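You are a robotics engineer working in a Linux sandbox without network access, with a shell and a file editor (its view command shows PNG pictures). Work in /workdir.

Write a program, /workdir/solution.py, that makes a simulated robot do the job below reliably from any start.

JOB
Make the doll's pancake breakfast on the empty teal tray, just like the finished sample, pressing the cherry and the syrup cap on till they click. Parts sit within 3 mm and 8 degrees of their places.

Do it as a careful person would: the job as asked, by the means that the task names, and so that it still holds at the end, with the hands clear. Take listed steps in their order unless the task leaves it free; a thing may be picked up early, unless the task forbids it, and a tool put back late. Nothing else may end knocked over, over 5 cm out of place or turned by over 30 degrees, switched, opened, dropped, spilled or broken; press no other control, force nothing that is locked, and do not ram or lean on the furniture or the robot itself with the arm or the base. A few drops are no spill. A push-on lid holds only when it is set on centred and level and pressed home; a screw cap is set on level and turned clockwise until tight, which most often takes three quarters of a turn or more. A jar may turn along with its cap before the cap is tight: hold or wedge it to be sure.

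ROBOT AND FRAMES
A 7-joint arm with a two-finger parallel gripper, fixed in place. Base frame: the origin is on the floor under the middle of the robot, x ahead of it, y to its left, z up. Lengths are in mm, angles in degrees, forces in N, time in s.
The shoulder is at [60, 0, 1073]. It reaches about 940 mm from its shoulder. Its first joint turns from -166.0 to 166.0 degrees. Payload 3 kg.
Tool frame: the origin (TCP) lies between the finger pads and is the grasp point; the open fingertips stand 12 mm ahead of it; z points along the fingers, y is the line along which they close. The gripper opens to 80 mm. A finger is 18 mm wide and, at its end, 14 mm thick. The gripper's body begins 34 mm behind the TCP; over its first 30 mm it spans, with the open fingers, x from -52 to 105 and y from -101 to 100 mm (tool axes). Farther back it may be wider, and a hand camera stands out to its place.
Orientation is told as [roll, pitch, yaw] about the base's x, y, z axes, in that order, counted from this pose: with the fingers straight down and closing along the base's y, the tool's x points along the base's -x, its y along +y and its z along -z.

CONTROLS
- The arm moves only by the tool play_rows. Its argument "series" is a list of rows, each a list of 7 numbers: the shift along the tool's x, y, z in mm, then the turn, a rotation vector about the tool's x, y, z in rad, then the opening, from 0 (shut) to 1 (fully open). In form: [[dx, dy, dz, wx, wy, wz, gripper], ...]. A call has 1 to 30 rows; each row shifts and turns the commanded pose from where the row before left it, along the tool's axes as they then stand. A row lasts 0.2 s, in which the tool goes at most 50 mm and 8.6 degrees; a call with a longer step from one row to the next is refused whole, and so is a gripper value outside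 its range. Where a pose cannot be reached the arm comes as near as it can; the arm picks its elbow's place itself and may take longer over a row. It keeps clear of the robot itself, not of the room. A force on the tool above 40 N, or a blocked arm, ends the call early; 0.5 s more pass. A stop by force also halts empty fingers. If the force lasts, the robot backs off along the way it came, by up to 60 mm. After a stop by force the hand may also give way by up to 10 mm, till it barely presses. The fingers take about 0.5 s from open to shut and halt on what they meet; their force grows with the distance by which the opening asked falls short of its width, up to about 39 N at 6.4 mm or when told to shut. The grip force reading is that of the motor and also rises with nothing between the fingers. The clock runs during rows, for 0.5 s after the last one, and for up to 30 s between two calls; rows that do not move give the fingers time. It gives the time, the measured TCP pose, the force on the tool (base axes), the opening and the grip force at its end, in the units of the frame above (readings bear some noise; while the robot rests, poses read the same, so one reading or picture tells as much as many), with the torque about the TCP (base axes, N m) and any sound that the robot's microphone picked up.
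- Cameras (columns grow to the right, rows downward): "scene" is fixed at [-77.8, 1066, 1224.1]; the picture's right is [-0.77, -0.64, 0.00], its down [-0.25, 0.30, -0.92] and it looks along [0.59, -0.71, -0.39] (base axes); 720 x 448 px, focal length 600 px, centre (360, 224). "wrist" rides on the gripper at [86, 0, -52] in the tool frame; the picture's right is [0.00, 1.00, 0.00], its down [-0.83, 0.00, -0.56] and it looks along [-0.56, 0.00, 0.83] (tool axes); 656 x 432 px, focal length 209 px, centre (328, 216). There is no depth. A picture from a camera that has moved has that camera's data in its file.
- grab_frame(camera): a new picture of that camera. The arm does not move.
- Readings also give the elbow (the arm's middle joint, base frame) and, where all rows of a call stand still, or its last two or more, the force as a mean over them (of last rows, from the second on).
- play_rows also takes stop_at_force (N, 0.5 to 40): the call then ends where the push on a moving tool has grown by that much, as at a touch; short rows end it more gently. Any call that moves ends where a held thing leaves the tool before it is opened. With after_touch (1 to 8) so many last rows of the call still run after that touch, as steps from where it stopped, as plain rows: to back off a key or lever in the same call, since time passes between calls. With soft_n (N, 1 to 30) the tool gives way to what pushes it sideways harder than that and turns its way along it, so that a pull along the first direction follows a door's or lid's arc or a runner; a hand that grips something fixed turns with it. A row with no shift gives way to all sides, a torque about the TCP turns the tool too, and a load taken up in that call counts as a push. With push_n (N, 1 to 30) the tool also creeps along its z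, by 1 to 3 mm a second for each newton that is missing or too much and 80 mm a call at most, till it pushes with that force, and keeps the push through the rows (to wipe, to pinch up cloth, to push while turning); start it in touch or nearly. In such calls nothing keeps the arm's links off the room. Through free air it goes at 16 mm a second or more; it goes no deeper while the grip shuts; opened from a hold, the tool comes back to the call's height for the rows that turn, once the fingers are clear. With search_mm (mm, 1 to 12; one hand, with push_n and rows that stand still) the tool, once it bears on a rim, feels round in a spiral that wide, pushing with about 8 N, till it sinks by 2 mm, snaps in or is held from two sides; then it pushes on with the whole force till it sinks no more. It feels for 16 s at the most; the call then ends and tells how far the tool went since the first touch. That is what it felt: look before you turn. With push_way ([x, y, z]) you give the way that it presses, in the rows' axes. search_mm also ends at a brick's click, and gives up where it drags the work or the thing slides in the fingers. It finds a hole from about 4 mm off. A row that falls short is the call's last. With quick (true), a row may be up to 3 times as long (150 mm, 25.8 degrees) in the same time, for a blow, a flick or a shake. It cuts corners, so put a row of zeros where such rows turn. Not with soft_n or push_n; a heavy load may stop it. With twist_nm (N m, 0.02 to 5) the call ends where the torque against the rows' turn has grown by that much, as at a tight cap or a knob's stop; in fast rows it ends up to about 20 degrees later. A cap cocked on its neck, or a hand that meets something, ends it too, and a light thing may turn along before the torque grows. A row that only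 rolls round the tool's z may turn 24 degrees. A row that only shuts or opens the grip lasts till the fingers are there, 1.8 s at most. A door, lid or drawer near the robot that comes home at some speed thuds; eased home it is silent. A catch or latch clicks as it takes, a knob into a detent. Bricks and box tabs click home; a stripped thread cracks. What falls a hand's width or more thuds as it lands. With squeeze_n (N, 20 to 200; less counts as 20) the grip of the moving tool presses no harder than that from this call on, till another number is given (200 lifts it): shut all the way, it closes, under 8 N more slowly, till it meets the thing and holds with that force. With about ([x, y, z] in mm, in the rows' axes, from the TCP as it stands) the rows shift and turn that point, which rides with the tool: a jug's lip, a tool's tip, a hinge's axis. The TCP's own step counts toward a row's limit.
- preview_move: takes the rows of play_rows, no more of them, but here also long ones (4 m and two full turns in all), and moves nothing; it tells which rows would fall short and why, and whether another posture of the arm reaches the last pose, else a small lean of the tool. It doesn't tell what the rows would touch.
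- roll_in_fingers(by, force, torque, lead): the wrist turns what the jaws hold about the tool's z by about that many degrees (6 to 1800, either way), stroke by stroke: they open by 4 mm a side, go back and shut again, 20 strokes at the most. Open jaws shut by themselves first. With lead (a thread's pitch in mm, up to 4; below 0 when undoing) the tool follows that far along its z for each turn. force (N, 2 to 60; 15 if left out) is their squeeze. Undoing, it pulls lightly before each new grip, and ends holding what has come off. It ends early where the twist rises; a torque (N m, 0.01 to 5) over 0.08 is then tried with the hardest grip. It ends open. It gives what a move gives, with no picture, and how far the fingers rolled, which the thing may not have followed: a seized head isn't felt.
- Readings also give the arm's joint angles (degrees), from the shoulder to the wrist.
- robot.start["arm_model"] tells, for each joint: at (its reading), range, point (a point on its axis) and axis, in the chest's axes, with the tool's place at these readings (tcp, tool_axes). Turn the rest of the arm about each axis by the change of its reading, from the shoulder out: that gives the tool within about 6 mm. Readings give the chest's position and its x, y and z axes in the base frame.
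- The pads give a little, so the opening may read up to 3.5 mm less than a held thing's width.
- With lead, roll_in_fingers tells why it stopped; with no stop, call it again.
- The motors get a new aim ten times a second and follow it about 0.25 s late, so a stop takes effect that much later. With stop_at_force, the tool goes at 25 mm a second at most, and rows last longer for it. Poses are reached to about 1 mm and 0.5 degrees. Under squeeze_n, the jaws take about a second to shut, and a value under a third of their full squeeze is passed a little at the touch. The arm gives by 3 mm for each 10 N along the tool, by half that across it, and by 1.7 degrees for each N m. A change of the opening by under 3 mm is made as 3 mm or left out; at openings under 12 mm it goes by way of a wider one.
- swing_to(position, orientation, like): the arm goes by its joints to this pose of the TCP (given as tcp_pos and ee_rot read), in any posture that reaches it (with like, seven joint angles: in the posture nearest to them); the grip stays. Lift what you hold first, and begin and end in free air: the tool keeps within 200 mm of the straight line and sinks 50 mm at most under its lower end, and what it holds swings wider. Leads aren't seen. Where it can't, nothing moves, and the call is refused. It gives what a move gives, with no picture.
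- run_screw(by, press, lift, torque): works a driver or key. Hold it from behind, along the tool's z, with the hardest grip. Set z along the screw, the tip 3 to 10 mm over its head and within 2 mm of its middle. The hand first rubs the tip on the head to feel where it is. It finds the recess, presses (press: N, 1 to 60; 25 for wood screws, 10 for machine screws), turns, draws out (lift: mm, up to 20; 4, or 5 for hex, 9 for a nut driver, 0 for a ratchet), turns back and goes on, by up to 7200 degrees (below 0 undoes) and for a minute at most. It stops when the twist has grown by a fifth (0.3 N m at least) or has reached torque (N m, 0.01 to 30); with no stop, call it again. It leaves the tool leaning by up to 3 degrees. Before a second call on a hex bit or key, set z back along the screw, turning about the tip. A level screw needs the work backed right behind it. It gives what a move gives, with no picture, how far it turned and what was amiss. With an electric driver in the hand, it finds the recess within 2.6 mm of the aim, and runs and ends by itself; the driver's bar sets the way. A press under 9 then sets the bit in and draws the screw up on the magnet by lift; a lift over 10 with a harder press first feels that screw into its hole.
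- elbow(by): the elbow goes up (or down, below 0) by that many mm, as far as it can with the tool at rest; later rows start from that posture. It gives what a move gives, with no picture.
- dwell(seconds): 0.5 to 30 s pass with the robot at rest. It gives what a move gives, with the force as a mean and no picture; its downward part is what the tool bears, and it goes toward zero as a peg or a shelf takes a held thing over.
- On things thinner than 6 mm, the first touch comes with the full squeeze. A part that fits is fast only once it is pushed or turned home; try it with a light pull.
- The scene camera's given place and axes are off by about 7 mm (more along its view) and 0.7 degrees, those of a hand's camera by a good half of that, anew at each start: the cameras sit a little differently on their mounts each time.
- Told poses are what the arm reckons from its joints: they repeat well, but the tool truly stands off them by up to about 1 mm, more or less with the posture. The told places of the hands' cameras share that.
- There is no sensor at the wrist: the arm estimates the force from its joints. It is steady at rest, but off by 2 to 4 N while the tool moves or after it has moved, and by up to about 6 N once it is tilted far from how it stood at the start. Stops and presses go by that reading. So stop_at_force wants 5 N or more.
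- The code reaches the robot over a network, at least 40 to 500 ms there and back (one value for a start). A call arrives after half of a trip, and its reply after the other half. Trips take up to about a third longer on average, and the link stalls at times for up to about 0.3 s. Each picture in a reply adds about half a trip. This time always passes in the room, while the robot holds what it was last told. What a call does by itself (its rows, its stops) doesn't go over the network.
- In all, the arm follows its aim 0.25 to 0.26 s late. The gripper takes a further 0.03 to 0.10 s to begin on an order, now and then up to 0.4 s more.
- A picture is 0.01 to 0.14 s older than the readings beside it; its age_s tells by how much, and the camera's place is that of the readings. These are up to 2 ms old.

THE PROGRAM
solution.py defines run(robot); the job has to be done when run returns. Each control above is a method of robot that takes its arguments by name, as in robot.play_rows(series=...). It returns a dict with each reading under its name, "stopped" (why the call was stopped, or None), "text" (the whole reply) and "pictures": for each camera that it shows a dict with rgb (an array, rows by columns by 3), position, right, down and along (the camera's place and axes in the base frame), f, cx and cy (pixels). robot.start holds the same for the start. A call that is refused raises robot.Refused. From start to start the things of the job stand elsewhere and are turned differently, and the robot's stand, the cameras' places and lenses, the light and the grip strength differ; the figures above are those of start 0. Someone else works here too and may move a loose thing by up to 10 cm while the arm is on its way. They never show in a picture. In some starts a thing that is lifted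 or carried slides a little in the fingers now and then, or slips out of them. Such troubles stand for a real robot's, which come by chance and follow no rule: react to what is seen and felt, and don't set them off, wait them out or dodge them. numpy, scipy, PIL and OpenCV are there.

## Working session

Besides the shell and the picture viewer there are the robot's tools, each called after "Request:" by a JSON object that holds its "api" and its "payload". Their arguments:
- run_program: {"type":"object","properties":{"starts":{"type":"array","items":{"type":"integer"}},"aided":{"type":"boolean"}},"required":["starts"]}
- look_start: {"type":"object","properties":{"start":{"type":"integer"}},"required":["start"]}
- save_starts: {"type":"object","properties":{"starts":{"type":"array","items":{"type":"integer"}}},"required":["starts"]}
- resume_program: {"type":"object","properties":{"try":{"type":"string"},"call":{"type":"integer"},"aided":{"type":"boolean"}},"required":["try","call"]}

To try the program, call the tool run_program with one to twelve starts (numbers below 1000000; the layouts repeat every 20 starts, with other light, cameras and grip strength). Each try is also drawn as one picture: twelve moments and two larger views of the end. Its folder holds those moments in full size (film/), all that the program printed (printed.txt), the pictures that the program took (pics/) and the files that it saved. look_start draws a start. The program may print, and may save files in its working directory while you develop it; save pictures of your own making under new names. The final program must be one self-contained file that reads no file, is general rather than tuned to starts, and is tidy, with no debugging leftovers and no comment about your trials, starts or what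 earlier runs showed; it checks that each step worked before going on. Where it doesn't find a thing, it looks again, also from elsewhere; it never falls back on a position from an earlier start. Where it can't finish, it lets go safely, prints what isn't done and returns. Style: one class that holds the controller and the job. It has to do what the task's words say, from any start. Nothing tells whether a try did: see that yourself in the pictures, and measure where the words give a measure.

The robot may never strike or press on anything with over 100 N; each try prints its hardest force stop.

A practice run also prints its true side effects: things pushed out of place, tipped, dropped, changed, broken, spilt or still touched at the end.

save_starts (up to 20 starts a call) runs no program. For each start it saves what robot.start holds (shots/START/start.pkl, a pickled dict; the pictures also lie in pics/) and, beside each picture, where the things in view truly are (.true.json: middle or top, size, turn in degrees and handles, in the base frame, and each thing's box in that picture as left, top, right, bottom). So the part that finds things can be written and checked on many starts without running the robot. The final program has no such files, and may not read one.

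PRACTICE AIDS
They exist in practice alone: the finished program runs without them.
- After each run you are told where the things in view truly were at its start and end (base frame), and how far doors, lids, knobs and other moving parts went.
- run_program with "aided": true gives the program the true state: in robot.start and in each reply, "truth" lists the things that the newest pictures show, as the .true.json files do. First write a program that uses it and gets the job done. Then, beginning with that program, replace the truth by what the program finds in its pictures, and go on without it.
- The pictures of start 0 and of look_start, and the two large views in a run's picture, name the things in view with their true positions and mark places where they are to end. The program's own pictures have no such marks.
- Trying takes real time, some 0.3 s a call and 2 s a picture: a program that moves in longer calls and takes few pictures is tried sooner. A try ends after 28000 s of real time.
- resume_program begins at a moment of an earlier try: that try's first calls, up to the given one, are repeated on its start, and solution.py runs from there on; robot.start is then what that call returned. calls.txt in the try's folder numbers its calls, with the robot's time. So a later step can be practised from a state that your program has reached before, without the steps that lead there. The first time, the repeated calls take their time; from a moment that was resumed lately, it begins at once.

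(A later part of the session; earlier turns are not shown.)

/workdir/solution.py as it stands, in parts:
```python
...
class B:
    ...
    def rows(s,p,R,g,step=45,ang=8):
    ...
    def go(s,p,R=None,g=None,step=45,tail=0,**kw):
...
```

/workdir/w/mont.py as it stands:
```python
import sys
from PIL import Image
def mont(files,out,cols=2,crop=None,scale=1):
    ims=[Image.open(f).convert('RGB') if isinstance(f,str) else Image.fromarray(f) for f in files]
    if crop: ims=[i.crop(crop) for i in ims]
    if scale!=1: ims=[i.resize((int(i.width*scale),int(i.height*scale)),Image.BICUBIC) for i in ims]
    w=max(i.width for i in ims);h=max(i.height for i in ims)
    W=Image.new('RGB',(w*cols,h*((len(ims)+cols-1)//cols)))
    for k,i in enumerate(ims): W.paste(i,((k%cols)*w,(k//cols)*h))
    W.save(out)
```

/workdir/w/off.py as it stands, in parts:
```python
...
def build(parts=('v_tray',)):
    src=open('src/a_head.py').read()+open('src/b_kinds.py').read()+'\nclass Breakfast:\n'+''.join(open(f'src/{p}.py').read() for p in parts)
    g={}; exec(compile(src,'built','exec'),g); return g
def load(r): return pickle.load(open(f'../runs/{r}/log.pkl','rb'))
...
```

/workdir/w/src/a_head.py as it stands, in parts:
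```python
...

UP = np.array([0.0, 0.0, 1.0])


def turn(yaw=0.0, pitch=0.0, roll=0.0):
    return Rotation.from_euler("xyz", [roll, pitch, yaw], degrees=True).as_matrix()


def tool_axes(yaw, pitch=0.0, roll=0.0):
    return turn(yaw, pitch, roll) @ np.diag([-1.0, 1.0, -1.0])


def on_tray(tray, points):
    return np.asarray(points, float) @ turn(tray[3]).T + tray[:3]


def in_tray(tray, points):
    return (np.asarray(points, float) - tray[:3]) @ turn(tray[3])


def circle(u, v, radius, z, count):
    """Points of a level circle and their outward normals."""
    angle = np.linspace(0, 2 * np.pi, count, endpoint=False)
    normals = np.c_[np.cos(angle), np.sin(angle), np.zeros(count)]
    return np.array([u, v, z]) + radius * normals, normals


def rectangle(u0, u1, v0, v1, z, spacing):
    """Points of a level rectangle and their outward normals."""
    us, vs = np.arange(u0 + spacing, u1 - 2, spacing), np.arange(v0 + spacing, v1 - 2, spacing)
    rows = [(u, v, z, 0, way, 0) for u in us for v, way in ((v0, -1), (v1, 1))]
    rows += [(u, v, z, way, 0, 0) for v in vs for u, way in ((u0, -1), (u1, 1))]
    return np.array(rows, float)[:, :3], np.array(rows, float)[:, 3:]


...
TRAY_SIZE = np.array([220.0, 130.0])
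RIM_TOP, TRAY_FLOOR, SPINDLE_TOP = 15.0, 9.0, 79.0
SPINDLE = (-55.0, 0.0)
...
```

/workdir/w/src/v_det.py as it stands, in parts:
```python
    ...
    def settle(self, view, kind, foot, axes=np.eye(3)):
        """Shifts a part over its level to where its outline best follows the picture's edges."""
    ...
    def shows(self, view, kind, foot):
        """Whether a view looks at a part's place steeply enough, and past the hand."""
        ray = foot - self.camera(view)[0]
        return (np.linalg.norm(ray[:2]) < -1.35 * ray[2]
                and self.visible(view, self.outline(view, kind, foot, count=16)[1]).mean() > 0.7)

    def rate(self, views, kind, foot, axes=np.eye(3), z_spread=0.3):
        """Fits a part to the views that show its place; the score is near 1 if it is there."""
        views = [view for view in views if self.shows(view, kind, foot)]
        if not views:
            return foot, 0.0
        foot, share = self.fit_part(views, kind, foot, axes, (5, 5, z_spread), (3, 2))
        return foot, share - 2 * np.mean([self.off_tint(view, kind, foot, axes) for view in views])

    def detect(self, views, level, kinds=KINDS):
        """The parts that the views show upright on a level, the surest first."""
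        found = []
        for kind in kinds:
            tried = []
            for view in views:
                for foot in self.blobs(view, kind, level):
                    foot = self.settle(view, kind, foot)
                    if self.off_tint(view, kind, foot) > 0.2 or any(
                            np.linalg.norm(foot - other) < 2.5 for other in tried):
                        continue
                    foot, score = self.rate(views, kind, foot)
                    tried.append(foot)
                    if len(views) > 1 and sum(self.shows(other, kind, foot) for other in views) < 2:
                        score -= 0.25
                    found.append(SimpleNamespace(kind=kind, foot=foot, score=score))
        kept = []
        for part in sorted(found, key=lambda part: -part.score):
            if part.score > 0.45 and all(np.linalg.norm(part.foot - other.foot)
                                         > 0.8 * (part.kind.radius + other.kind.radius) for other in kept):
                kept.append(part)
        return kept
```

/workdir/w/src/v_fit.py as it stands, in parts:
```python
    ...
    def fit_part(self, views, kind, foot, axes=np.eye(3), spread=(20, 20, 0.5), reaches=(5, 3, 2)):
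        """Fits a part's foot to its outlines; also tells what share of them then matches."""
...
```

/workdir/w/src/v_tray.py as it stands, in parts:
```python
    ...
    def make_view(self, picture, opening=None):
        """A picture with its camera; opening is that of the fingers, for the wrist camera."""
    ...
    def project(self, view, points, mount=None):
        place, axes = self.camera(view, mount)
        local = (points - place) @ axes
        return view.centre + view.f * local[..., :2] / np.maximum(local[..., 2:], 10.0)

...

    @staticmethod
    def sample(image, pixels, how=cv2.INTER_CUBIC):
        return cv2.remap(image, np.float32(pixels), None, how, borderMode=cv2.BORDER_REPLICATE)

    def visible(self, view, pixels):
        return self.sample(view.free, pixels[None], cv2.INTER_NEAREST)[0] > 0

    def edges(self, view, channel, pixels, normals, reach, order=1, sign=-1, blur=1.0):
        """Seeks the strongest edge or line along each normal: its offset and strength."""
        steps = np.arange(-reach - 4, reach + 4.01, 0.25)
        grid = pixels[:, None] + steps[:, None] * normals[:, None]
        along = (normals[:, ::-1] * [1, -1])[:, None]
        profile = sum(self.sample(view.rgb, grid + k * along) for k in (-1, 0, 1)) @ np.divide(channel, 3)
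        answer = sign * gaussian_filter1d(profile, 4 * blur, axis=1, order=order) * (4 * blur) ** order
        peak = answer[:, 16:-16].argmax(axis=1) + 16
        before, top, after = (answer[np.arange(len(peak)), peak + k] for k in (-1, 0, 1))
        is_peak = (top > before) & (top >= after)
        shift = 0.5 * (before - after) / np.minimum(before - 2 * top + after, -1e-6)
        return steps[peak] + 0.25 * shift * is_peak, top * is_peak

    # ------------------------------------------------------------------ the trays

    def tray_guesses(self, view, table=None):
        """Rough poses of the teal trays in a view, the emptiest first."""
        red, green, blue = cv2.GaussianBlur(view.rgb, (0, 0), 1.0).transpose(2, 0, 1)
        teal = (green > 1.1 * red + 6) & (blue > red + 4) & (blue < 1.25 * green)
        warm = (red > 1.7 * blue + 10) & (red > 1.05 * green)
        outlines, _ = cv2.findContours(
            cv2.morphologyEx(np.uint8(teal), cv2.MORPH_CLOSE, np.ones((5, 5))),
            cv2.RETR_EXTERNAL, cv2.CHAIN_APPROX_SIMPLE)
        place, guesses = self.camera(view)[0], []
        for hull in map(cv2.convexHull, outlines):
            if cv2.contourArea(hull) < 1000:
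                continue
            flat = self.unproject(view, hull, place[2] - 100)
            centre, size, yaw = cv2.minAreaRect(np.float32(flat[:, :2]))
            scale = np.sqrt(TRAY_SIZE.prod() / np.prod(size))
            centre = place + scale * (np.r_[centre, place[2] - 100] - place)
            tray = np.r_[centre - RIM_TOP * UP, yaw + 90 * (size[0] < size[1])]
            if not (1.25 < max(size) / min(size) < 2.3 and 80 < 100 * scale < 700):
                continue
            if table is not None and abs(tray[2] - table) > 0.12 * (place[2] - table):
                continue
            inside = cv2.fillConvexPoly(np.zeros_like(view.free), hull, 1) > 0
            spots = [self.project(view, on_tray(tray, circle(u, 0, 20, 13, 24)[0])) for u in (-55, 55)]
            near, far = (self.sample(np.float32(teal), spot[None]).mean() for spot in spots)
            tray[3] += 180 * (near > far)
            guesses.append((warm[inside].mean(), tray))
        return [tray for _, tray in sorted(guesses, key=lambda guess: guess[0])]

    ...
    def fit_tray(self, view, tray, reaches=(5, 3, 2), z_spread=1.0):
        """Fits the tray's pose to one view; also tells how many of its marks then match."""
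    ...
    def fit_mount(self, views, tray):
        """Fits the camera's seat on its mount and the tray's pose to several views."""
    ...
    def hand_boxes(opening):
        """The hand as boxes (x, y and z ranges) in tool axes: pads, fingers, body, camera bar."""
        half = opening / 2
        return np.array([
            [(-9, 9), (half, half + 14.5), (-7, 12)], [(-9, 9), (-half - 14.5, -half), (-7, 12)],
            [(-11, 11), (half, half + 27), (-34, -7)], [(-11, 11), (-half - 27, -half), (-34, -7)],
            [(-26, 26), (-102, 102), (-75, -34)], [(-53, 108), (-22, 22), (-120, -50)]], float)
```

```bash
cd /workdir/w; python - <<'E'
import pickle,numpy as np
print({tuple(np.round(np.array(s['arm_model']['point'][1])+s['chest position'])) for s in [pickle.load(open(f'../shots/{i}/start.pkl','rb')) for i in range(20)]})
E
cat > src/c_steps.py <<'E'

# A part's seat (u, v, height of its foot), the height at which it first meets that seat,
# and whether it has to click. Each chain is built in its order.
Step = namedtuple("Step", "kind seat entry click", defaults=(False,))
CHAINS = (
    *([Step(STRAWBERRY, (u, -43, 11), 19)] for u in (12, 48, 84)),
    [Step(CUP, (50, 2, TRAY_FLOOR), 14), Step(EGG, (50, 2, 20), 29)],
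    [Step(TUMBLER, (83.8, 40, TRAY_FLOOR), 14)],
    [Step(BOTTLE, (16, 40, TRAY_FLOOR), 14), Step(CAP, (16, 40, 43), 52, True)],
    [*(Step(kind, (*SPINDLE, 13 + 8 * k), SPINDLE_TOP)
       for k, kind in enumerate((LARGE, LARGE, MEDIUM, MEDIUM, SMALL, SMALL, CREAM))),
     Step(CHERRY, (*SPINDLE, 71), SPINDLE_TOP, True)],
)
STEPS = [step for chain in CHAINS for step in chain]

TRAVEL = 120.0              # height of the TCP over the table at which the hand clears everything
TWISTS = range(-95, 186, 5)  # the yaws that the wrist allows, counted from the arm's heading
REACH = 700.0               # farthest distance of the wrist from the shoulder
TOUCH = 6.0                 # N, ends a careful approach
SQUEEZE = 25.0              # N, holds a rigid part
SQUASH = 0.18               # share of its width by which foam is squashed to hold it
E
cat > src/m_arm.py <<'E'
    """The arm's controller, its eyes and the job."""

    def __init__(self, robot):
        self.robot = robot
        self.shoulder = np.add(robot.start["arm_model"]["point"][1], robot.start["chest position"])
        self.read(robot.start)
        self.aim, self.aim_axes, self.opening = self.tcp, self.tool, 80.0
        self.mount = np.zeros(6)            # the wrist camera's shift (mm) and turn (0.01 rad)
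        self.gain = np.ones(3, np.float32)  # its white balance
        self.tray, self.samples, self.clutter = None, [], np.zeros((0, 3))
        self.loose, self.placed = [], {}
        self.held = None
        self.clicked = False

    # ------------------------------------------------------------------ the arm

    def read(self, reply):
        self.tcp, self.tool = np.array(reply["tcp_pos"], float), tool_axes(*reply["ee_rot"][::-1])
        self.width, self.grip_force = reply["gripper_width"], reply["finger_force"]

    def heading(self, position):
        return np.degrees(np.arctan2(*(position - self.shoulder)[1::-1]))

    def attitude(self):
        """The yaw and pitch that the tool is aimed at."""
        return Rotation.from_matrix(self.aim_axes @ tool_axes(0)).as_euler("xyz", degrees=True)[:0:-1]

    def twist(self, position, yaw):
        return (yaw - self.heading(position) + 135) % 360 - 135

    def stretch(self, position, axes):
        """The distance from the shoulder to the wrist when the tool has this pose."""
        flange = position - 210 * axes[:, 2] - self.shoulder
        outward = flange - (flange @ axes[:, 2]) * axes[:, 2]
        return np.linalg.norm(flange - 88 * outward / np.linalg.norm(outward))

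    def within_reach(self, position, axes):
        """The nearest place at the same height and heading that the arm reaches with ease."""
        outward = turn(self.heading(position))[:, 0]
        position = position + outward * max(0.0, 300 - (position - self.shoulder) @ outward)
        for _ in range(10):
            position = position - outward * max(0.0, self.stretch(position, axes) - (REACH - 10))
        return position

    def path(self, position, yaw, pitch, step):
        """Poses along the straight way to a pose, with the wrist kept inside its range."""
        start_yaw, start_pitch = self.attitude()
        start = np.r_[self.aim, self.twist(self.aim, start_yaw), start_pitch]
        change = np.r_[position, self.twist(position, yaw), pitch] - start
        swing = np.abs(change[3:]).sum() + 1.6 * abs(self.heading(position) - self.heading(self.aim))
        count = int(max(np.linalg.norm(change[:3]) / step, swing / 7)) + 1
        stops = start + np.arange(1, count + 1)[:, None] / count * change
        return [(stop[:3], tool_axes(stop[3] + self.heading(stop[:3]), stop[4])) for stop in stops]

    def play(self, poses, **options):
        """Plays rows through these poses; returns why they were stopped, or None."""
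        rows, (place, axes) = [], (self.aim, self.aim_axes)
        for next_place, next_axes in poses:
            spin = Rotation.from_matrix(axes.T @ next_axes).as_rotvec()
            rows.append([*((next_place - place) @ axes).tolist(), *spin.tolist(), self.opening / 80])
            place, axes = next_place, next_axes
        reply = self.robot.play_rows(series=rows, squeeze_n=SQUEEZE, **options)
        self.read(reply)
        heard = " ".join(line for line in reply["text"].splitlines() if line.startswith("heard"))
        self.clicked |= "snap" in heard or "click" in heard
        stopped = reply["stopped"] or ("fell short" if np.linalg.norm(self.tcp - place) > 5 else None)
        # The joints stick a little, so the reading only nudges the reckoned aim.
        trust = 1.0 if stopped else 0.25
        self.aim = place + trust * (self.tcp - place)
        self.aim_axes = axes @ Rotation.from_rotvec(
            trust * Rotation.from_matrix(axes.T @ self.tool).as_rotvec()).as_matrix()
        return stopped

    def move(self, position, attitude=None, step=40.0, touch=None):
        """Moves in a straight line; with touch (N), returns whether a touch ended the move."""
        self.bearing = self.bearing if attitude is None else attitude
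        options = {} if touch is None else {"stop_at_force": touch}
        for _ in range(12):
            poses = self.path(position, *self.bearing, step)
            stopped = self.play(poses[:29] + poses[28:29 + 0] * 0 + [poses[:29][-1]], **options)
            if self.held and not self.holding():
                raise RuntimeError(f"the {self.held.kind.name} slipped out")
            if stopped and "force" in stopped and touch:
                return True
            if stopped and "left the tool" not in stopped:
                raise RuntimeError(f"the arm was held up ({stopped})")
            if not stopped and len(poses) <= 29:
                return False
        raise RuntimeError("the arm did not arrive")

    def rise(self, height=TRAVEL, step=30.0):
        if self.aim[2] < self.tray[2] + height - 1:
            self.move(np.r_[self.aim[:2], self.tray[2] + height], step=step)

    def set_fingers(self, opening):
        self.opening = float(np.clip(opening, 0, 80))
        if self.play([(self.aim, self.aim_axes)] * 3):
            self.play([(self.aim, self.aim_axes)] * 3)

    def holding(self):
        kind = self.held.kind
        return self.grip_force > (0.9 if kind.soft else 8.0) and self.width > kind.radius

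    def look(self):
        view = self.make_view(self.robot.grab_frame(camera="wrist")["pictures"]["wrist"], self.width)
        view.rgb *= self.gain
        return view

    def look_from(self, place, attitudes):
        """Takes a picture with the camera at or near a place, in the first attitude that reaches."""
        choices = []
        for attitude in attitudes:
            axes = tool_axes(*attitude)
            wanted = place - axes @ CAMERA
            position = self.within_reach(wanted, axes)
            choices.append((np.linalg.norm(position - wanted) // 20, len(choices), position, attitude))
        self.move(*min(choices)[2:])
        return self.look()

    def look_down(self, spot, height):
        heading = self.heading(spot)
        return self.look_from(spot + height * UP, [(heading, 20), (heading + 180, 20)])
E
python - <<'E'
s=open('src/m_arm.py').read()
s=s.replace("self.play(poses[:29] + poses[28:29 + 0] * 0 + [poses[:29][-1]], **options)","self.play((poses + poses[-1:])[:30], **options)").replace("len(poses) <= 29","len(poses) <= 30")
s=s.replace("        self.mount = np.zeros(6) ","        self.bearing = self.attitude()\n        self.mount = np.zeros(6) ")
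open('src/m_arm.py','w').write(s)
s=open('src/a_head.py').read()
s=s.replace("UP = np.array([0.0, 0.0, 1.0])\n","UP = np.array([0.0, 0.0, 1.0])\nCAMERA = np.array([86.0, 0.0, -52.0])  # the wrist camera's place in tool axes\n")
open('src/a_head.py','w').write(s)
s=open('src/v_tray.py').read()
s=s.replace('''"""Rough poses of the teal trays in a view, the emptiest first."""''','''"""The teal trays in a view, the emptiest first: how full each is and its rough pose."""''')
s=s.replace("return [tray for _, tray in sorted(guesses, key=lambda guess: guess[0])]","return sorted(guesses, key=lambda guess: guess[0])")
i=s.index("    @staticmethod\n    def hand_boxes"); hb=s[i:]; s=s[:i].rstrip()+"\n"
s+='''
    def seek_tray(self, view, table=None):
        """Fits each tray that a view shows: (how full it is, its pose, the marks that match)."""
        found = []
        for fullness, guess in self.tray_guesses(view, table):
            guess[2] = guess[2] if table is None else table
            fits = [self.fit_tray(view, np.r_[on_tray(guess, (u, 0, 0)), guess[3]], (12, 8, 5, 3, 2),
                                  20 if table is None else 1) for u in (0, -18, 18)]
            found.append((fullness, *max(fits, key=lambda fit: fit[1])))
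        return found

    def tray_places(self):
        """Places worth a look for the tray: what the first pictures show, then all round."""
        pictures = self.robot.start["pictures"]
        guesses = (self.tray_guesses(self.make_view(pictures["scene"]))
                   + self.tray_guesses(self.make_view(pictures["wrist"], self.width)))
        return ([tray[:3] for _, tray in sorted(guesses, key=lambda guess: guess[0])]
                + [self.shoulder + 520 * turn(heading)[:, 0] for heading in (40, 0, -40, 80, -80)])

    def find_tray(self):
        """Finds the empty tray, and on it measures how the wrist camera sits and sees white."""
        height = self.tcp[2] + 75
        for place in self.tray_places():
            for fullness, tray, marks in self.seek_tray(self.look_down(np.r_[place[:2], 0], height)):
                if fullness < 0.05 and marks > 90 and self.calibrate(tray):
                    return
        raise RuntimeError("the empty teal tray was not found")

    def calibrate(self, tray):
        views = []
        for twist, pitch in ((0, 25), (-80, 0), (0, 0), (90, 0), (180, 0), (180, 25)):
            attitude = (self.heading(tray[:3]) + twist, pitch)
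            self.move(self.within_reach(tray[:3] + (TRAVEL + 5) * UP, tool_axes(*attitude)), attitude)
            views.append(self.look())
        self.mount, tray = self.fit_mount(views, tray)
        if np.median([self.fit_tray(view, tray)[1] for view in views]) < 150:
            self.mount = np.zeros(6)
            self.rise()
            return False
        plate = on_tray(tray, circle(*SPINDLE, 30, 13, 40)[0])
        whites = [self.sample(view.rgb, self.project(view, plate)[None])[0] for view in views]
        self.tray, self.gain = tray, np.float32(200 / np.median(np.vstack(whites), axis=0))
        return True
'''
s=s.replace("            self.rise()\n","")
open('src/v_tray.py','w').write(s)
open('src/p_plan.py','w').write('''
    # ------------------------------------------------------------------ room for the hand

'''+hb+'''
    @staticmethod
    def solid(kind, foot):
        """Points over the surface of an upright part."""
        heights, radii = np.transpose(kind.profile if len(kind.profile) > 2 else [(0, kind.radius)])
        rings = [(np.interp(z, heights, radii), z) for z in np.arange(kind.height, 0, -6)]
        rings += [(r, kind.height) for r in np.arange(rings[0][0] - 9, 0, -9)]
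        return foot + np.vstack([circle(0, 0, r, z, 8 + int(r))[0] for r, z in rings])

    def kit(self, tray, steps):
        """Points over a tray's rim and spindle and over the parts that stand on it."""
        rim = [rectangle(-110 + inset, 110 - inset, -65 + inset, 65 - inset, RIM_TOP, 5)[0] for inset in (0, 4)]
        spindle = [circle(*SPINDLE, 1.5, z, 4)[0] for z in np.arange(SPINDLE_TOP, RIM_TOP, -5)]
        return on_tray(tray, np.vstack(rim + spindle + [self.solid(step.kind, step.seat) for step in steps]))

    def obstacles(self, but=None):
        return np.vstack([self.clutter, self.kit(self.tray, self.placed),
                          *(self.kit(sample, STEPS) for sample in self.samples),
                          *(self.solid(part.kind, part.foot) for part in self.loose if part is not but)])

    @staticmethod
    def clearance(points, position, axes, boxes):
        """The least gap between the points and the hand's boxes; below 0 where they overlap."""
        local = ((points - position) @ axes)[:, None]
        beyond = np.maximum(boxes[..., 0] - local, local - boxes[..., 1])
        gaps = np.linalg.norm(np.maximum(beyond, 0), axis=2) + np.minimum(beyond.max(axis=2), 0)
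        return gaps.min(initial=50.0)

    @staticmethod
    def near(points, spot, distance=150):
        return points[np.linalg.norm((points - spot)[:, :2], axis=1) < distance]

    def plan_grasp(self, part):
        """The attitude and place from which the open hand has most room round a part."""
        points, plans = self.near(self.obstacles(part), part.foot), []
        boxes = self.hand_boxes(2 * part.kind.radius + 10)
        for pitch in (0, 10, 20, 30, 40):
            lean = np.radians(pitch)
            position = part.foot + (part.kind.tip + 12 * np.cos(lean) + 9 * np.sin(lean)) * UP
            for twist in TWISTS:
                attitude = (self.heading(position) + twist, pitch)
                axes = tool_axes(*attitude)
                stretch = self.stretch(position, axes)
                if stretch < REACH + 10:
                    room = self.clearance(points, position, axes, boxes)
                    cost = (0.2 * pitch - min(room, 10) - 3 * min(room, 3) + 0.3 * max(0, stretch - REACH + 15)
                            + 0.005 * abs(twist - 45))
                    plans.append(SimpleNamespace(cost=cost, room=room, position=position, attitude=attitude))
        if not plans:
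            raise RuntimeError(f"the {part.kind.name} is out of reach")
        return min(plans, key=lambda plan: plan.cost)

    def plan_release(self, seat, lifts=(0,)):
        """The attitude that leaves most room at a seat, and how far above it to let go."""
        points, plans = self.near(self.obstacles(), seat), []
        boxes = self.hand_boxes(2 * self.held.kind.radius + 7)
        inward = self.tray[:3] - seat
        for twist in TWISTS:
            attitude = (self.heading(seat) + twist, self.held.pitch)
            axes = tool_axes(*attitude)
            position = seat - axes @ self.held.foot
            for lift in lifts:
                room = self.clearance(points, position + lift * UP, axes, boxes)
                if room > 2:
                    break
            cost = (0.5 * lift - min(room, 6) - 3 * min(room, 2) - 0.02 * axes[:, 0] @ inward
                    + 0.5 * max(0, self.stretch(position, axes) - REACH + 20))
            plans.append(SimpleNamespace(cost=cost, room=room, lift=lift, attitude=attitude))
        return min(plans, key=lambda plan: plan.cost)
''')
E
cat > src/j_job.py <<'E'

    # ------------------------------------------------------------------ the table

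    def survey(self, spots):
        """Looks over the table: notes the sample, the loose parts and tall clutter."""
        self.rise()
        self.opening = 80.0
        views = [self.look_down(on_tray(self.tray, (u, v, 0)), 230) for u, v in spots]
        if not self.samples:
            trays = [fit for view in views for fit in self.seek_tray(view, self.tray[2])
                     if np.linalg.norm(fit[1][:2] - self.tray[:2]) > TRAY_SIZE[1]]
            self.samples = [max(trays, key=lambda fit: fit[2])[1]] if trays else []
        self.note(views)
        self.clutter = np.vstack([self.clutter, self.carve(views)])

    def carve(self, views):
        """Points high enough to meet the hand's body that look wooden from every side."""
        points = on_tray(self.tray, np.mgrid[-500:560:6, -300:260:6, 38:100:10].reshape(3, -1).T)
        seen, wooden = np.zeros(len(points)), np.zeros(len(points))
        for view in views:
            pixels = self.project(view, points).reshape(-1, 7, 2)
            red, green, blue = self.sample(view.rgb, pixels, cv2.INTER_LINEAR).reshape(-1, 3).T
            shown = self.sample(view.free, pixels, cv2.INTER_NEAREST).ravel() > 0
            seen += shown
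            wooden += shown & (green > 1.3 * blue + 2) & (red > green)
        return points[(seen >= 2) & (wooden > 0.8 * seen)]

    def on_a_tray(self, foot):
        return any((np.abs(in_tray(tray, foot)[:2]) < TRAY_SIZE / 2 + 4).all() for tray in [self.tray, *self.samples])

    def note(self, views, centre=None):
        """Brings the list of loose parts up to date with what the views show."""
        found = [part for part in self.detect(views, self.tray[2], centre) if not self.on_a_tray(part.foot)]
        self.loose = found + [
            part for part in self.loose
            if all(np.linalg.norm(part.foot - new.foot) > part.kind.radius for new in found)
            and (sum(self.shows(view, part.kind, part.foot) for view in views) < 2
                 or self.rate(views, part.kind, part.foot)[1] > 0.3)]

    def known(self, kind):
        """The surest loose part of a kind; the table is searched again if none is known."""
        for spots in (None, *SEARCHES):
            if spots:
                self.survey(spots)
            parts = [part for part in self.loose if part.kind is kind]
            if parts:
                return max(parts, key=lambda part: part.score)
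        raise RuntimeError(f"no {kind.name} was found")

    # ------------------------------------------------------------------ taking a part

    def approach(self, kind):
        """Brings the open hand over a part and measures it afresh; returns it and the grasp."""
        for _ in range(6):
            part = self.known(kind)
            plan = self.plan_grasp(part)
            self.rise()
            self.opening = 2 * kind.radius + 10
            above = np.r_[part.foot[:2], self.tray[2] + TRAVEL]
            views = [self.look_from(above - tool_axes(*plan.attitude)[2] @ CAMERA * -UP, [plan.attitude])]
            self.move(above)
            self.move(np.r_[part.foot[:2], self.tray[2] + 68])
            views.append(self.look())
            self.note(views, part.foot)
            again = [new for new in self.loose if new.kind is kind and np.linalg.norm(new.foot - part.foot) < 10]
            self.loose = [other for other in self.loose if other is not part]
            if not again or again[0] is part:
                continue
            part = again[0]
            part.foot, _ = self.rate(views, kind, part.foot, z_spread=1.5)
            position = part.foot + (plan.position[2] - plan.level) * UP
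            room = self.clearance(self.obstacles(part), position, tool_axes(*plan.attitude),
                                  self.hand_boxes(self.opening))
            if min(self.rate([view], kind, part.foot)[1] for view in views) > 0.3 and room > min(plan.room - 1, 3):
                return part, position
        raise RuntimeError(f"the {kind.name} could not be made out from near")

    def pick(self, kind):
        part, position = self.approach(kind)
        self.move(position + (kind.height - kind.tip + 6) * UP)
        if self.move(position + 5 * UP, step=3, touch=TOUCH):
            raise RuntimeError(f"the fingers met something beside the {kind.name}")
        if kind.tip < 4:
            self.move(position - (kind.tip + 4) * UP, step=1, touch=5)
            part.foot[2] += self.tcp[2] - (position[2] - kind.tip)
            if kind.tip:
                self.move(self.aim + kind.tip * UP)
        else:
            self.move(position, step=1.5, touch=TOUCH)
        self.set_fingers(2 * kind.radius * (1 - SQUASH) if kind.soft else 0)
        foot = (part.foot - self.tcp) @ self.tool * [1, 0, 1]
        self.held = SimpleNamespace(kind=kind, foot=foot, pitch=self.bearing[1], origin=part.foot)
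        self.loose = [other for other in self.loose if other is not part]
        if not self.holding():
            raise RuntimeError(f"the fingers missed the {kind.name}")
        self.held.seen = self.in_hand(self.look())

    def in_hand(self, view):
        """Where the held part's foot seems to be, in tool axes, and how well it shows."""
        kind = self.held.kind
        axes = self.tool @ tool_axes(0, self.held.pitch).T
        if kind.soft:
            axes = axes * [1, self.width / (2 * kind.radius), 1]
        foot, share = self.fit_part([view], kind._replace(channel=None), self.tcp + self.tool @ self.held.foot,
                                    axes, (3, 3, 3), (4, 3, 2))
        return (foot - self.tcp) @ self.tool, share

    # ------------------------------------------------------------------ placing it

    def carry(self, foot, attitude):
        """Carries the held part over to a place, no higher than its way demands."""
        kind, points = self.held.kind, self.obstacles()
        goal = foot - tool_axes(*attitude) @ self.held.foot
        around = self.held.foot[:, None] + [[-kind.radius, kind.radius]] * 2 + [[-kind.height, 0]] \
            if False else np.array([[-kind.radius, kind.radius]] * 2 + [[-kind.height, 0]]) + self.held.foot[:, None]
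        boxes = np.concatenate([self.hand_boxes(self.width), [around]])
        way = self.path(goal, *attitude, 12)
        for height in np.arange(goal[2], self.tray[2] + TRAVEL + 20, 8):
            if all(self.clearance(self.near(points, place), np.r_[place[:2], height], axes, boxes) > 7
                   for place, axes in way):
                break
        self.move(np.r_[self.aim[:2], height], step=15)
        self.move(np.r_[goal[:2], height], attitude, step=30)
        if height > goal[2] + 1:
            self.move(goal, step=15)

    def place(self, step):
        kind = step.kind
        seat = on_tray(self.tray, step.seat)
        plan = self.plan_release(seat, (0,) if step.click else np.arange(0, step.entry - step.seat[2] - 3, 1.0))
        self.carry(seat + (step.entry - step.seat[2] + 14) * UP, plan.attitude)
        view = self.look()
        tray, marks = self.fit_tray(view, self.tray)
        seen = self.in_hand(view)
        self.trace("hover", step=step, plan=plan, tray=tray, marks=marks, seen=seen)
        if marks < 40:
            raise RuntimeError("the tray does not show where it stood")
        goal = on_tray(tray, step.seat) - tool_axes(*plan.attitude) @ self.held.foot
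        depth = step.entry - step.seat[2]
        self.clicked = False
        self.move(goal + (depth + 7) * UP, step=3)
        self.move(goal + (plan.lift or -1.5) * UP, step=1.5, touch=TOUCH)
        self.trace("down", short=self.tcp[2] - goal[2], clicked=self.clicked)
        for force in (12, 20, 30):
            if step.click and not self.clicked:
                self.move(goal - 12 * UP, step=1, touch=force)
                self.trace("press", short=self.tcp[2] - goal[2], clicked=self.clicked)
        self.held = None
        self.set_fingers(2 * kind.radius + 7)
        self.move(self.aim + 20 * UP, step=8)
        self.rise(step.seat[2] + 75)
        self.placed[step] = tray
        view = self.look()
        tray, marks = self.fit_tray(view, tray)
        foot, score = self.rate([view], kind._replace(channel=None), on_tray(tray, step.seat))
        self.trace("check", off=in_tray(tray, foot) - step.seat, score=score, marks=marks)

    def trace(self, *a, **k):
        pass

    def run(self):
        self.find_tray()
        self.survey(SEARCHES[0])
        for step in STEPS:
            try:
                self.pick(step.kind)
                self.place(step)
            except RuntimeError as trouble:
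                print(trouble)
                self.trace("trouble", text=str(trouble))
                self.held = None
                self.set_fingers(2 * step.kind.radius + 8)
                self.rise()
                self.look()
        self.rise(200)
E
python - <<'E'
s=open('src/j_job.py').read()
a=s.index("        around = "); b=s.index("        boxes = np.concatenate")
s=s[:a]+"        around = np.array([[-kind.radius, kind.radius]] * 2 + [[-kind.height, 0]]) + self.held.foot[:, None]\n"+s[b:]
s=s.replace("above - tool_axes(*plan.attitude)[2] @ CAMERA * -UP","above + (tool_axes(*plan.attitude) @ CAMERA) * UP")
s=s.replace("position = part.foot + (plan.position[2] - plan.level) * UP","position = part.foot + plan.offset")
open('src/j_job.py','w').write(s)
s=open('src/p_plan.py').read()
s=s.replace("room=room, position=position, attitude","room=room, offset=position - part.foot, attitude")
open('src/p_plan.py','w').write(s)
s=open('src/c_steps.py').read()
s+='''
# Spots (u, v) from which to look over the table, round after round.
SEARCHES = (
    [(u, -135) for u in (-270, -100, 80, 250, 410)] + [(u, 25) for u in (410, 250, 80, -100, -270)],
    [(u, -190) for u in (-380, -190, 0, 170, 340, 500)] + [(u, 110) for u in (500, 340, 170, 0, -190, -380)],
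)
'''
open('src/c_steps.py','w').write(s)
s=open('src/v_det.py').read()
s=s.replace("def detect(self, views, level, kinds=KINDS):","def detect(self, views, level, centre=None):").replace("for kind in kinds:","for kind in KINDS:")
s=s.replace("                    foot = self.settle(view, kind, foot)\n","                    if centre is not None and np.linalg.norm(foot - centre) > 130:\n                        continue\n                    foot = self.settle(view, kind, foot)\n")
open('src/v_det.py','w').write(s)
s=open('src/v_tray.py').read()
a=s.index("        profile = sum("); b=s.index("        peak = answer")
s=s[:a]+'''        profile = sum(self.sample(view.rgb, grid + k * along) for k in (-1, 0, 1)) / 3
        slopes = gaussian_filter1d(profile, 4 * blur, axis=1, order=order) * (4 * blur) ** order
        answer = np.linalg.norm(slopes, axis=2) if channel is None else sign * slopes @ channel
'''+s[b:]
open('src/v_tray.py','w').write(s)
E
cat > src/z_run.py <<'E'


def run(robot):
    Breakfast(robot).run()
E
cat > dev.py <<'E'


import pickle, time
NAMES={'large foam pancake':LARGE,'medium foam pancake':MEDIUM,'small foam pancake':SMALL,'foam cream swirl':CREAM,'toy strawberry':STRAWBERRY,'doll egg cup':CUP,'toy egg':EGG,'toy juice tumbler':TUMBLER,'toy syrup bottle':BOTTLE,'toy cherry':CHERRY}
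class Spy:
    def __init__(s,r): s.r=r; s.start=r.start; s.Refused=r.Refused; s.truth=r.start.get('truth',[]); s.n=0; s.pics=0; s.calls=open('moves.txt','w'); s.owner=None; s.clock=0
    def __getattr__(s,k):
        def f(**kw):
            o=getattr(s.r,k)(**kw); s.n+=1; s.truth=o.get('truth',s.truth); s.pics+=k=='grab_frame'; s.clock=o.get('clock',s.clock)
            if k!='grab_frame':
                print(s.n,len(kw.get('series',[])),kw.get('stop_at_force'),o['clock'],o['tcp_pos'],o['ee_rot'],o['ft_force'],o['gripper_width'],o['finger_force'],o['stopped'],[l for l in o['text'].split('\n') if l.startswith('heard')],s.owner.inhand_truth(o) if s.owner else '',file=s.calls,flush=True)
            return o
        return f
def fmt(x):
    if isinstance(x,np.ndarray): return str(np.round(x,1).tolist()).replace(' ','')
    if isinstance(x,(float,np.floating)): return f'{x:.2f}'
    if isinstance(x,Step): return x.kind.name
    if isinstance(x,Kind): return x.name
    if isinstance(x,(tuple,list)): return '('+','.join(map(fmt,x))+')'
    if isinstance(x,SimpleNamespace): return '{'+' '.join(f'{k}={fmt(v)}' for k,v in vars(x).items())+'}'
    return str(x)
class Dev(Breakfast):
    def __init__(s,robot):
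        s.out=open('trace.txt','w'); s.views=[]; super().__init__(Spy(robot)); s.robot.owner=s
    def trace(s,tag,**k):
        if 'tray' in k: k['tray']=k['tray']-s.tray
        print(f'[{s.robot.n} p{s.robot.pics} t{s.robot.clock:.0f}]',tag,' '.join(f'{a}={fmt(b)}' for a,b in k.items()),file=s.out,flush=True)
    def inhand_truth(s,o):
        if not s.held: return ''
        p=np.array(o['tcp_pos']); R=tool_axes(*o['ee_rot'][::-1])
        T=[t for t in s.robot.truth if NAMES.get(t['name']) is s.held.kind]
        if not T: return ''
        t=min(T,key=lambda t:np.linalg.norm(t['centre']-p))
        return f"| {s.held.kind.name} {fmt((t['centre']-p)@R)} tilt {t['tilt']} yaw {t['yaw']}"
    def look(s):
        v=super().look(); s.views.append(dict(n=s.robot.n,told=v.told,tcp=s.tcp,tool=s.tool,width=s.width,held=s.held and dict(vars(s.held),kind=s.held.kind.name),truth=s.robot.truth)); return v
    def find_tray(s):
        super().find_tray(); s.trace('tray',pose=s.tray,mount=s.mount,gain=s.gain)
    def survey(s,*a,**k):
        t=time.process_time(); super().survey(*a,**k)
        s.trace('survey',cpu=time.process_time()-t,n=len(s.loose),samples=[np.r_[in_tray(s.tray,x[:3])[:2],x[3]-s.tray[3]] for x in s.samples],clutter=len(s.clutter),loose=[(p.kind.name[:8],round(float(p.score),2),in_tray(s.tray,p.foot)[:2].round().astype(int)) for p in s.loose])
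    def plan_grasp(s,part,*a,**k):
        p=super().plan_grasp(part,*a,**k); s.trace('grasp',kind=part.kind,at=part.foot,score=part.score,room=p.room,att=p.attitude); return p
    def pick(s,*a,**k):
        super().pick(*a,**k); s.trace('picked',foot=s.held.foot,seen=s.held.seen,w=s.width,f=s.grip_force)
    def run(s):
        try: super().run()
        finally:
            pickle.dump(dict(views=s.views,mount=s.mount,gain=s.gain,tray=s.tray,samples=s.samples,clutter=s.clutter,truth0=s.robot.start.get('truth')),open('log.pkl','wb'))
def run(robot):
    Dev(robot).run()
E
cat > mk.py <<'E'
import sys
def source():
    r=lambda p: open(f'/workdir/w/src/{p}.py').read()
    return r('a_head')+r('b_kinds')+r('c_steps')+'\n\nclass Breakfast:\n'+''.join(map(r,('m_arm','v_tray','v_fit','v_det','p_plan','j_job')))
if __name__=='__main__':
    open('/workdir/solution.py','w').write(source()+(open('/workdir/w/dev.py').read() if 'dev' in sys.argv else open('/workdir/w/src/z_run.py').read()))
E
python mk.py dev; cd ..; python -c "import solution"; python -m pyflakes solution.py 2>&1 | head
```

```text
{(np.float64(60.0), np.float64(0.0), np.float64(1073.0))}
python3.13: No module named pyflakes
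```

Request:
{"api": "run_program", "payload": {"starts": [1], "aided": true}}

```text
start 1: the program crashed; ended at 17 s after 4 calls; force stops 1, the hardest at 50 N; side effects: bf tray is still touched; picture: runs/009_start1/film.png
truly, at the start (base frame, mm): doll breakfast tray middle [417.0, 545.0, 799.0], turned -45.0 degrees; large foam pancake middle [295.0, 659.0, 764.0], turned -52.0 degrees; large foam pancake middle [641.0, 364.0, 764.0], turned 105.0 degrees; medium foam pancake middle [672.0, 239.0, 764.0], turned -117.0 degrees; medium foam pancake middle [197.0, 562.0, 764.0], turned -46.0 degrees; small foam pancake middle [571.0, 410.0, 764.0], turned -38.0 degrees; small foam pancake middle [395.0, 398.0, 764.0], turned -35.0 degrees; foam cream swirl middle [271.0, 523.0, 765.0], turned 102.0 degrees; toy strawberry middle [522.0, 424.0, 770.0], turned 130.0 degrees; toy strawberry middle [415.0, 345.0, 770.0], turned 28.0 degrees; toy strawberry middle [471.0, 396.0, 770.0], turned -63.0 degrees; doll egg cup middle [592.0, 218.0, 770.0], turned 21.0 degrees; toy egg middle [379.0, 449.0, 771.0], turned 67.0 degrees; toy juice tumbler middle [315.0, 456.0, 776.0], turned 128.0 degrees; toy syrup bottle middle [716.0, 296.0, 781.0], turned -10.0 degrees; toy cherry middle [115.0, 632.0, 768.0], turned -72.0 degrees
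truly, at the end (base frame, mm): doll breakfast tray middle [432.0, 552.0, 799.0], turned -51.0 degrees; large foam pancake middle [295.0, 659.0, 764.0], turned -52.0 degrees; large foam pancake middle [641.0, 364.0, 764.0], turned 105.0 degrees; medium foam pancake middle [672.0, 239.0, 764.0], turned -117.0 degrees; medium foam pancake middle [197.0, 562.0, 764.0], turned -46.0 degrees; small foam pancake middle [571.0, 410.0, 764.0], turned -38.0 degrees; small foam pancake middle [395.0, 398.0, 764.0], turned -35.0 degrees; foam cream swirl middle [271.0, 523.0, 765.0], turned 102.0 degrees; toy strawberry middle [522.0, 424.0, 770.0], turned 130.0 degrees; toy strawberry middle [415.0, 345.0, 770.0], turned 28.0 degrees; toy strawberry middle [471.0, 396.0, 770.0], turned -63.0 degrees; doll egg cup middle [592.0, 218.0, 770.0], turned 21.0 degrees; toy egg middle [379.0, 449.0, 771.0], turned 67.0 degrees; toy juice tumbler middle [315.0, 456.0, 776.0], turned 128.0 degrees; toy syrup bottle middle [716.0, 296.0, 781.0], turned -10.0 degrees; toy cherry middle [115.0, 632.0, 768.0], turned -72.0 degrees
Traceback (most recent call last):
  File "solution.py", line 839, in run
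    Dev(robot).run()
    ~~~~~~~~~~~~~~^^
  File "solution.py", line 835, in run
    try: super().run()
         ~~~~~~~~~~~^^
  File "solution.py", line 775, in run
    self.find_tray()
    ~~~~~~~~~~~~~~^^
  File "solution.py", line 826, in find_tray
    super().find_tray(); s.trace('tray',pose=s.tray,mount=s.mount,gain=s.gain)
    ~~~~~~~~~~~~~~~~~^^
  File "solution.py", line 403, in find_tray
    if fullness < 0.05 and marks > 90 and self.calibrate(tray):
                                          ~~~~~~~~~~~~~~^^^^^^
  File "solution.py", line 411, in calibrate
    self.move(self.within_reach(tray[:3] + (TRAVEL + 5) * UP, tool_axes(*attitude)), attitude)
    ~~~~~~~~~^^^^^^^^^^^^^^^^^^^^^^^^^^^^^^^^^^^^^^^^^^^^^^^^^^^^^^^^^^^^^^^^^^^^^^^^^^^^^^^^^
  File "solution.py", line 207, in move
    raise RuntimeError(f"the arm was held up ({stopped})")
RuntimeError: the arm was held up (stopped in row 23: the force on the tool passed its limit at 50 N (the readings are from after the stop); the commanded pose is now the measured one)
```

```bash
cd /workdir/runs/009_start1; cut -c1-150 moves.txt; ls pics; cd ../../w; cat > off2.py <<'E'
import numpy as np, pickle, cv2, time, glob, json
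from PIL import Image
from mont import mont
import mk
G={}; exec(compile(mk.source(),'built','exec'),G); globals().update({k:v for k,v in G.items() if not k.startswith('__')})
np.set_printoptions(precision=2,suppress=True,linewidth=170)
def load(r,gain=True):
    d=pickle.load(open(f'../runs/{r}/log.pkl','rb'))
    b=Breakfast.__new__(Breakfast); b.mount=d['mount']; b.tray=d['tray']; b.samples=d['samples']; b.clutter=d['clutter']; b.gain=d['gain']; b.loose=[]; b.placed={}; b.shoulder=np.array([60,0,1073.]); b.held=None
    files=sorted(f for f in glob.glob(f'../runs/{r}/pics/*wrist.png'))[-len(d['views']):]
    def V(i):
        m=d['views'][i]; b.tcp=m['tcp']; b.tool=m['tool']; b.width=m['width']; p,A=m['told']
        v=b.make_view(dict(rgb=np.array(Image.open(files[i]).convert('RGB')),position=p,right=A[:,0],down=A[:,1],along=A[:,2],f=208.7,cx=328,cy=216),m['width']); v.rgb*=b.gain; v.file=files[i]; v.meta=m
        return v
    return b,V,d
E
python - <<'E'
from off2 import *
b,V,d=load('009_start1'); v=V(0); print(v.file,b.tray_guesses(v),b.seek_tray(v))
mont([v.file],'a.png',1)
E
```

```text
1 30 None 6.8 [337.1, 471.3, 1023.9] [0.1, 14.7, 173.1] [-1.3, 0.6, 0.0] 80.1 0.1 None [] 
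2 12 None 10.2 [379.7, 501.1, 1022.8] [0.1, 20.0, -122.5] [-0.7, 0.9, 1.3] 80.1 0.0 None [] 
4 30 None 16.7 [469.3, 475.6, 788.9] [0.7, 23.2, 104.7] [-0.8, 0.0, 2.1] 80.1 0.1 stopped in row 23: the force on the tool passed its limit at 50 N (t
000_scene.json
000_scene.png
000_wrist.json
000_wrist.png
004_wrist.json
004_wrist.png
../runs/009_start1/pics/004_wrist.png [(np.float64(0.0), array([530.91, 434.39, 449.36,  45.42])), (np.float64(0.0), array([353.84, 611.1 , 583.51,  45.35])), (np.float64(0.21334076033978555), array([157.36, 758.78, 762.1 , 314.77]))] [(np.float64(0.0), array([506.73, 457.95, 535.83,  45.15]), 91), (np.float64(0.0), array([335.64, 628.25, 535.76,  45.17]), 76), (np.float64(0.21334076033978555), array([152.51, 763.05, 759.75, 314.82]), 186)]
```

View /workdir/w/a.png

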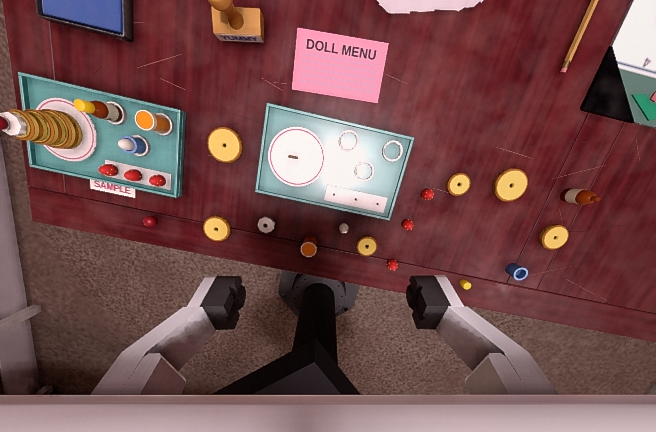

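```bash
cd /workdir/w; python - <<'E'
s=open('src/v_tray.py').read()
a=s.index("    def find_tray("); b=s.index("    def calibrate(")
s=s[:a]+'''    def find_tray(self):
        """Finds the empty tray. Two views must agree on it, since one tells its height only by its size."""
        height, seen = self.tcp[2] + 75, []
        for place in self.tray_places():
            for aside in ((-140, 0), (-90, 130), (-90, -130)):
                spot = np.r_[(place + turn(self.heading(place))[:, :2] @ aside)[:2], height]
                trays = [tray for fullness, tray, marks in self.seek_tray(self.look_from(spot, [(self.heading(spot), 5)]))
                         if fullness < 0.05 and marks > 90]
                for tray in trays:
                    agreed = any(np.linalg.norm(on_tray(tray, (*SPINDLE, 0)) - on_tray(other, (*SPINDLE, 0))) < 20
                                 for other in seen)
                    if agreed and self.calibrate(tray):
                        return
                seen += trays
        raise RuntimeError("the empty teal tray was not found")

'''+s[b:]
s=s.replace('''    def calibrate(self, tray):
''','''    def calibrate(self, tray):
        """Measures on the tray how the wrist camera sits and how it sees white."""
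''')
open('src/v_tray.py','w').write(s)
E
python mk.py dev
```

```text
(no output)
```

Request:
{"api": "run_program", "payload": {"starts": [1], "aided": true}}

```text
start 1: the program ran to its end; ended at 1082 s after 483 calls; force stops 0; side effects: none; picture: runs/010_start1/film.png
truly, at the start (base frame, mm): doll breakfast tray middle [417.0, 545.0, 799.0], turned -45.0 degrees; large foam pancake middle [295.0, 659.0, 764.0], turned -52.0 degrees; large foam pancake middle [641.0, 364.0, 764.0], turned 105.0 degrees; medium foam pancake middle [672.0, 239.0, 764.0], turned -117.0 degrees; medium foam pancake middle [197.0, 562.0, 764.0], turned -46.0 degrees; small foam pancake middle [571.0, 410.0, 764.0], turned -38.0 degrees; small foam pancake middle [395.0, 398.0, 764.0], turned -35.0 degrees; foam cream swirl middle [271.0, 523.0, 765.0], turned 102.0 degrees; toy strawberry middle [522.0, 424.0, 770.0], turned 130.0 degrees; toy strawberry middle [415.0, 345.0, 770.0], turned 28.0 degrees; toy strawberry middle [471.0, 396.0, 770.0], turned -63.0 degrees; doll egg cup middle [592.0, 218.0, 770.0], turned 21.0 degrees; toy egg middle [379.0, 449.0, 771.0], turned 67.0 degrees; toy juice tumbler middle [315.0, 456.0, 776.0], turned 128.0 degrees; toy syrup bottle middle [716.0, 296.0, 781.0], turned -10.0 degrees; toy cherry middle [115.0, 632.0, 768.0], turned -72.0 degrees
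truly, at the end (base frame, mm): doll breakfast tray middle [417.0, 545.0, 799.0], turned -45.0 degrees; large foam pancake middle [378.0, 584.0, 785.0], turned -29.0 degrees; large foam pancake middle [378.0, 584.0, 777.0], turned 153.0 degrees; medium foam pancake middle [378.0, 584.0, 793.0], turned -47.0 degrees; medium foam pancake middle [378.0, 584.0, 801.0], turned -19.0 degrees; small foam pancake middle [378.0, 584.0, 817.0], turned -2.0 degrees; small foam pancake middle [378.0, 584.0, 809.0], turned 4.0 degrees; foam cream swirl middle [378.0, 584.0, 826.0], turned 150.0 degrees; toy strawberry middle [421.0, 480.0, 781.0], turned -32.0 degrees; toy strawberry middle [446.0, 455.0, 781.0], turned -123.0 degrees; toy strawberry middle [394.0, 506.0, 781.0], turned 65.0 degrees; doll egg cup middle [454.0, 511.0, 779.0], turned -68.0 degrees; toy egg middle [454.0, 512.0, 791.0], turned -26.0 degrees; toy juice tumbler middle [315.0, 456.0, 776.0], turned 128.0 degrees; toy syrup bottle middle [457.0, 561.0, 790.0], turned 15.0 degrees; toy cherry middle [378.0, 584.0, 840.0], turned -66.0 degrees
the tumbler could not be made out from near
```

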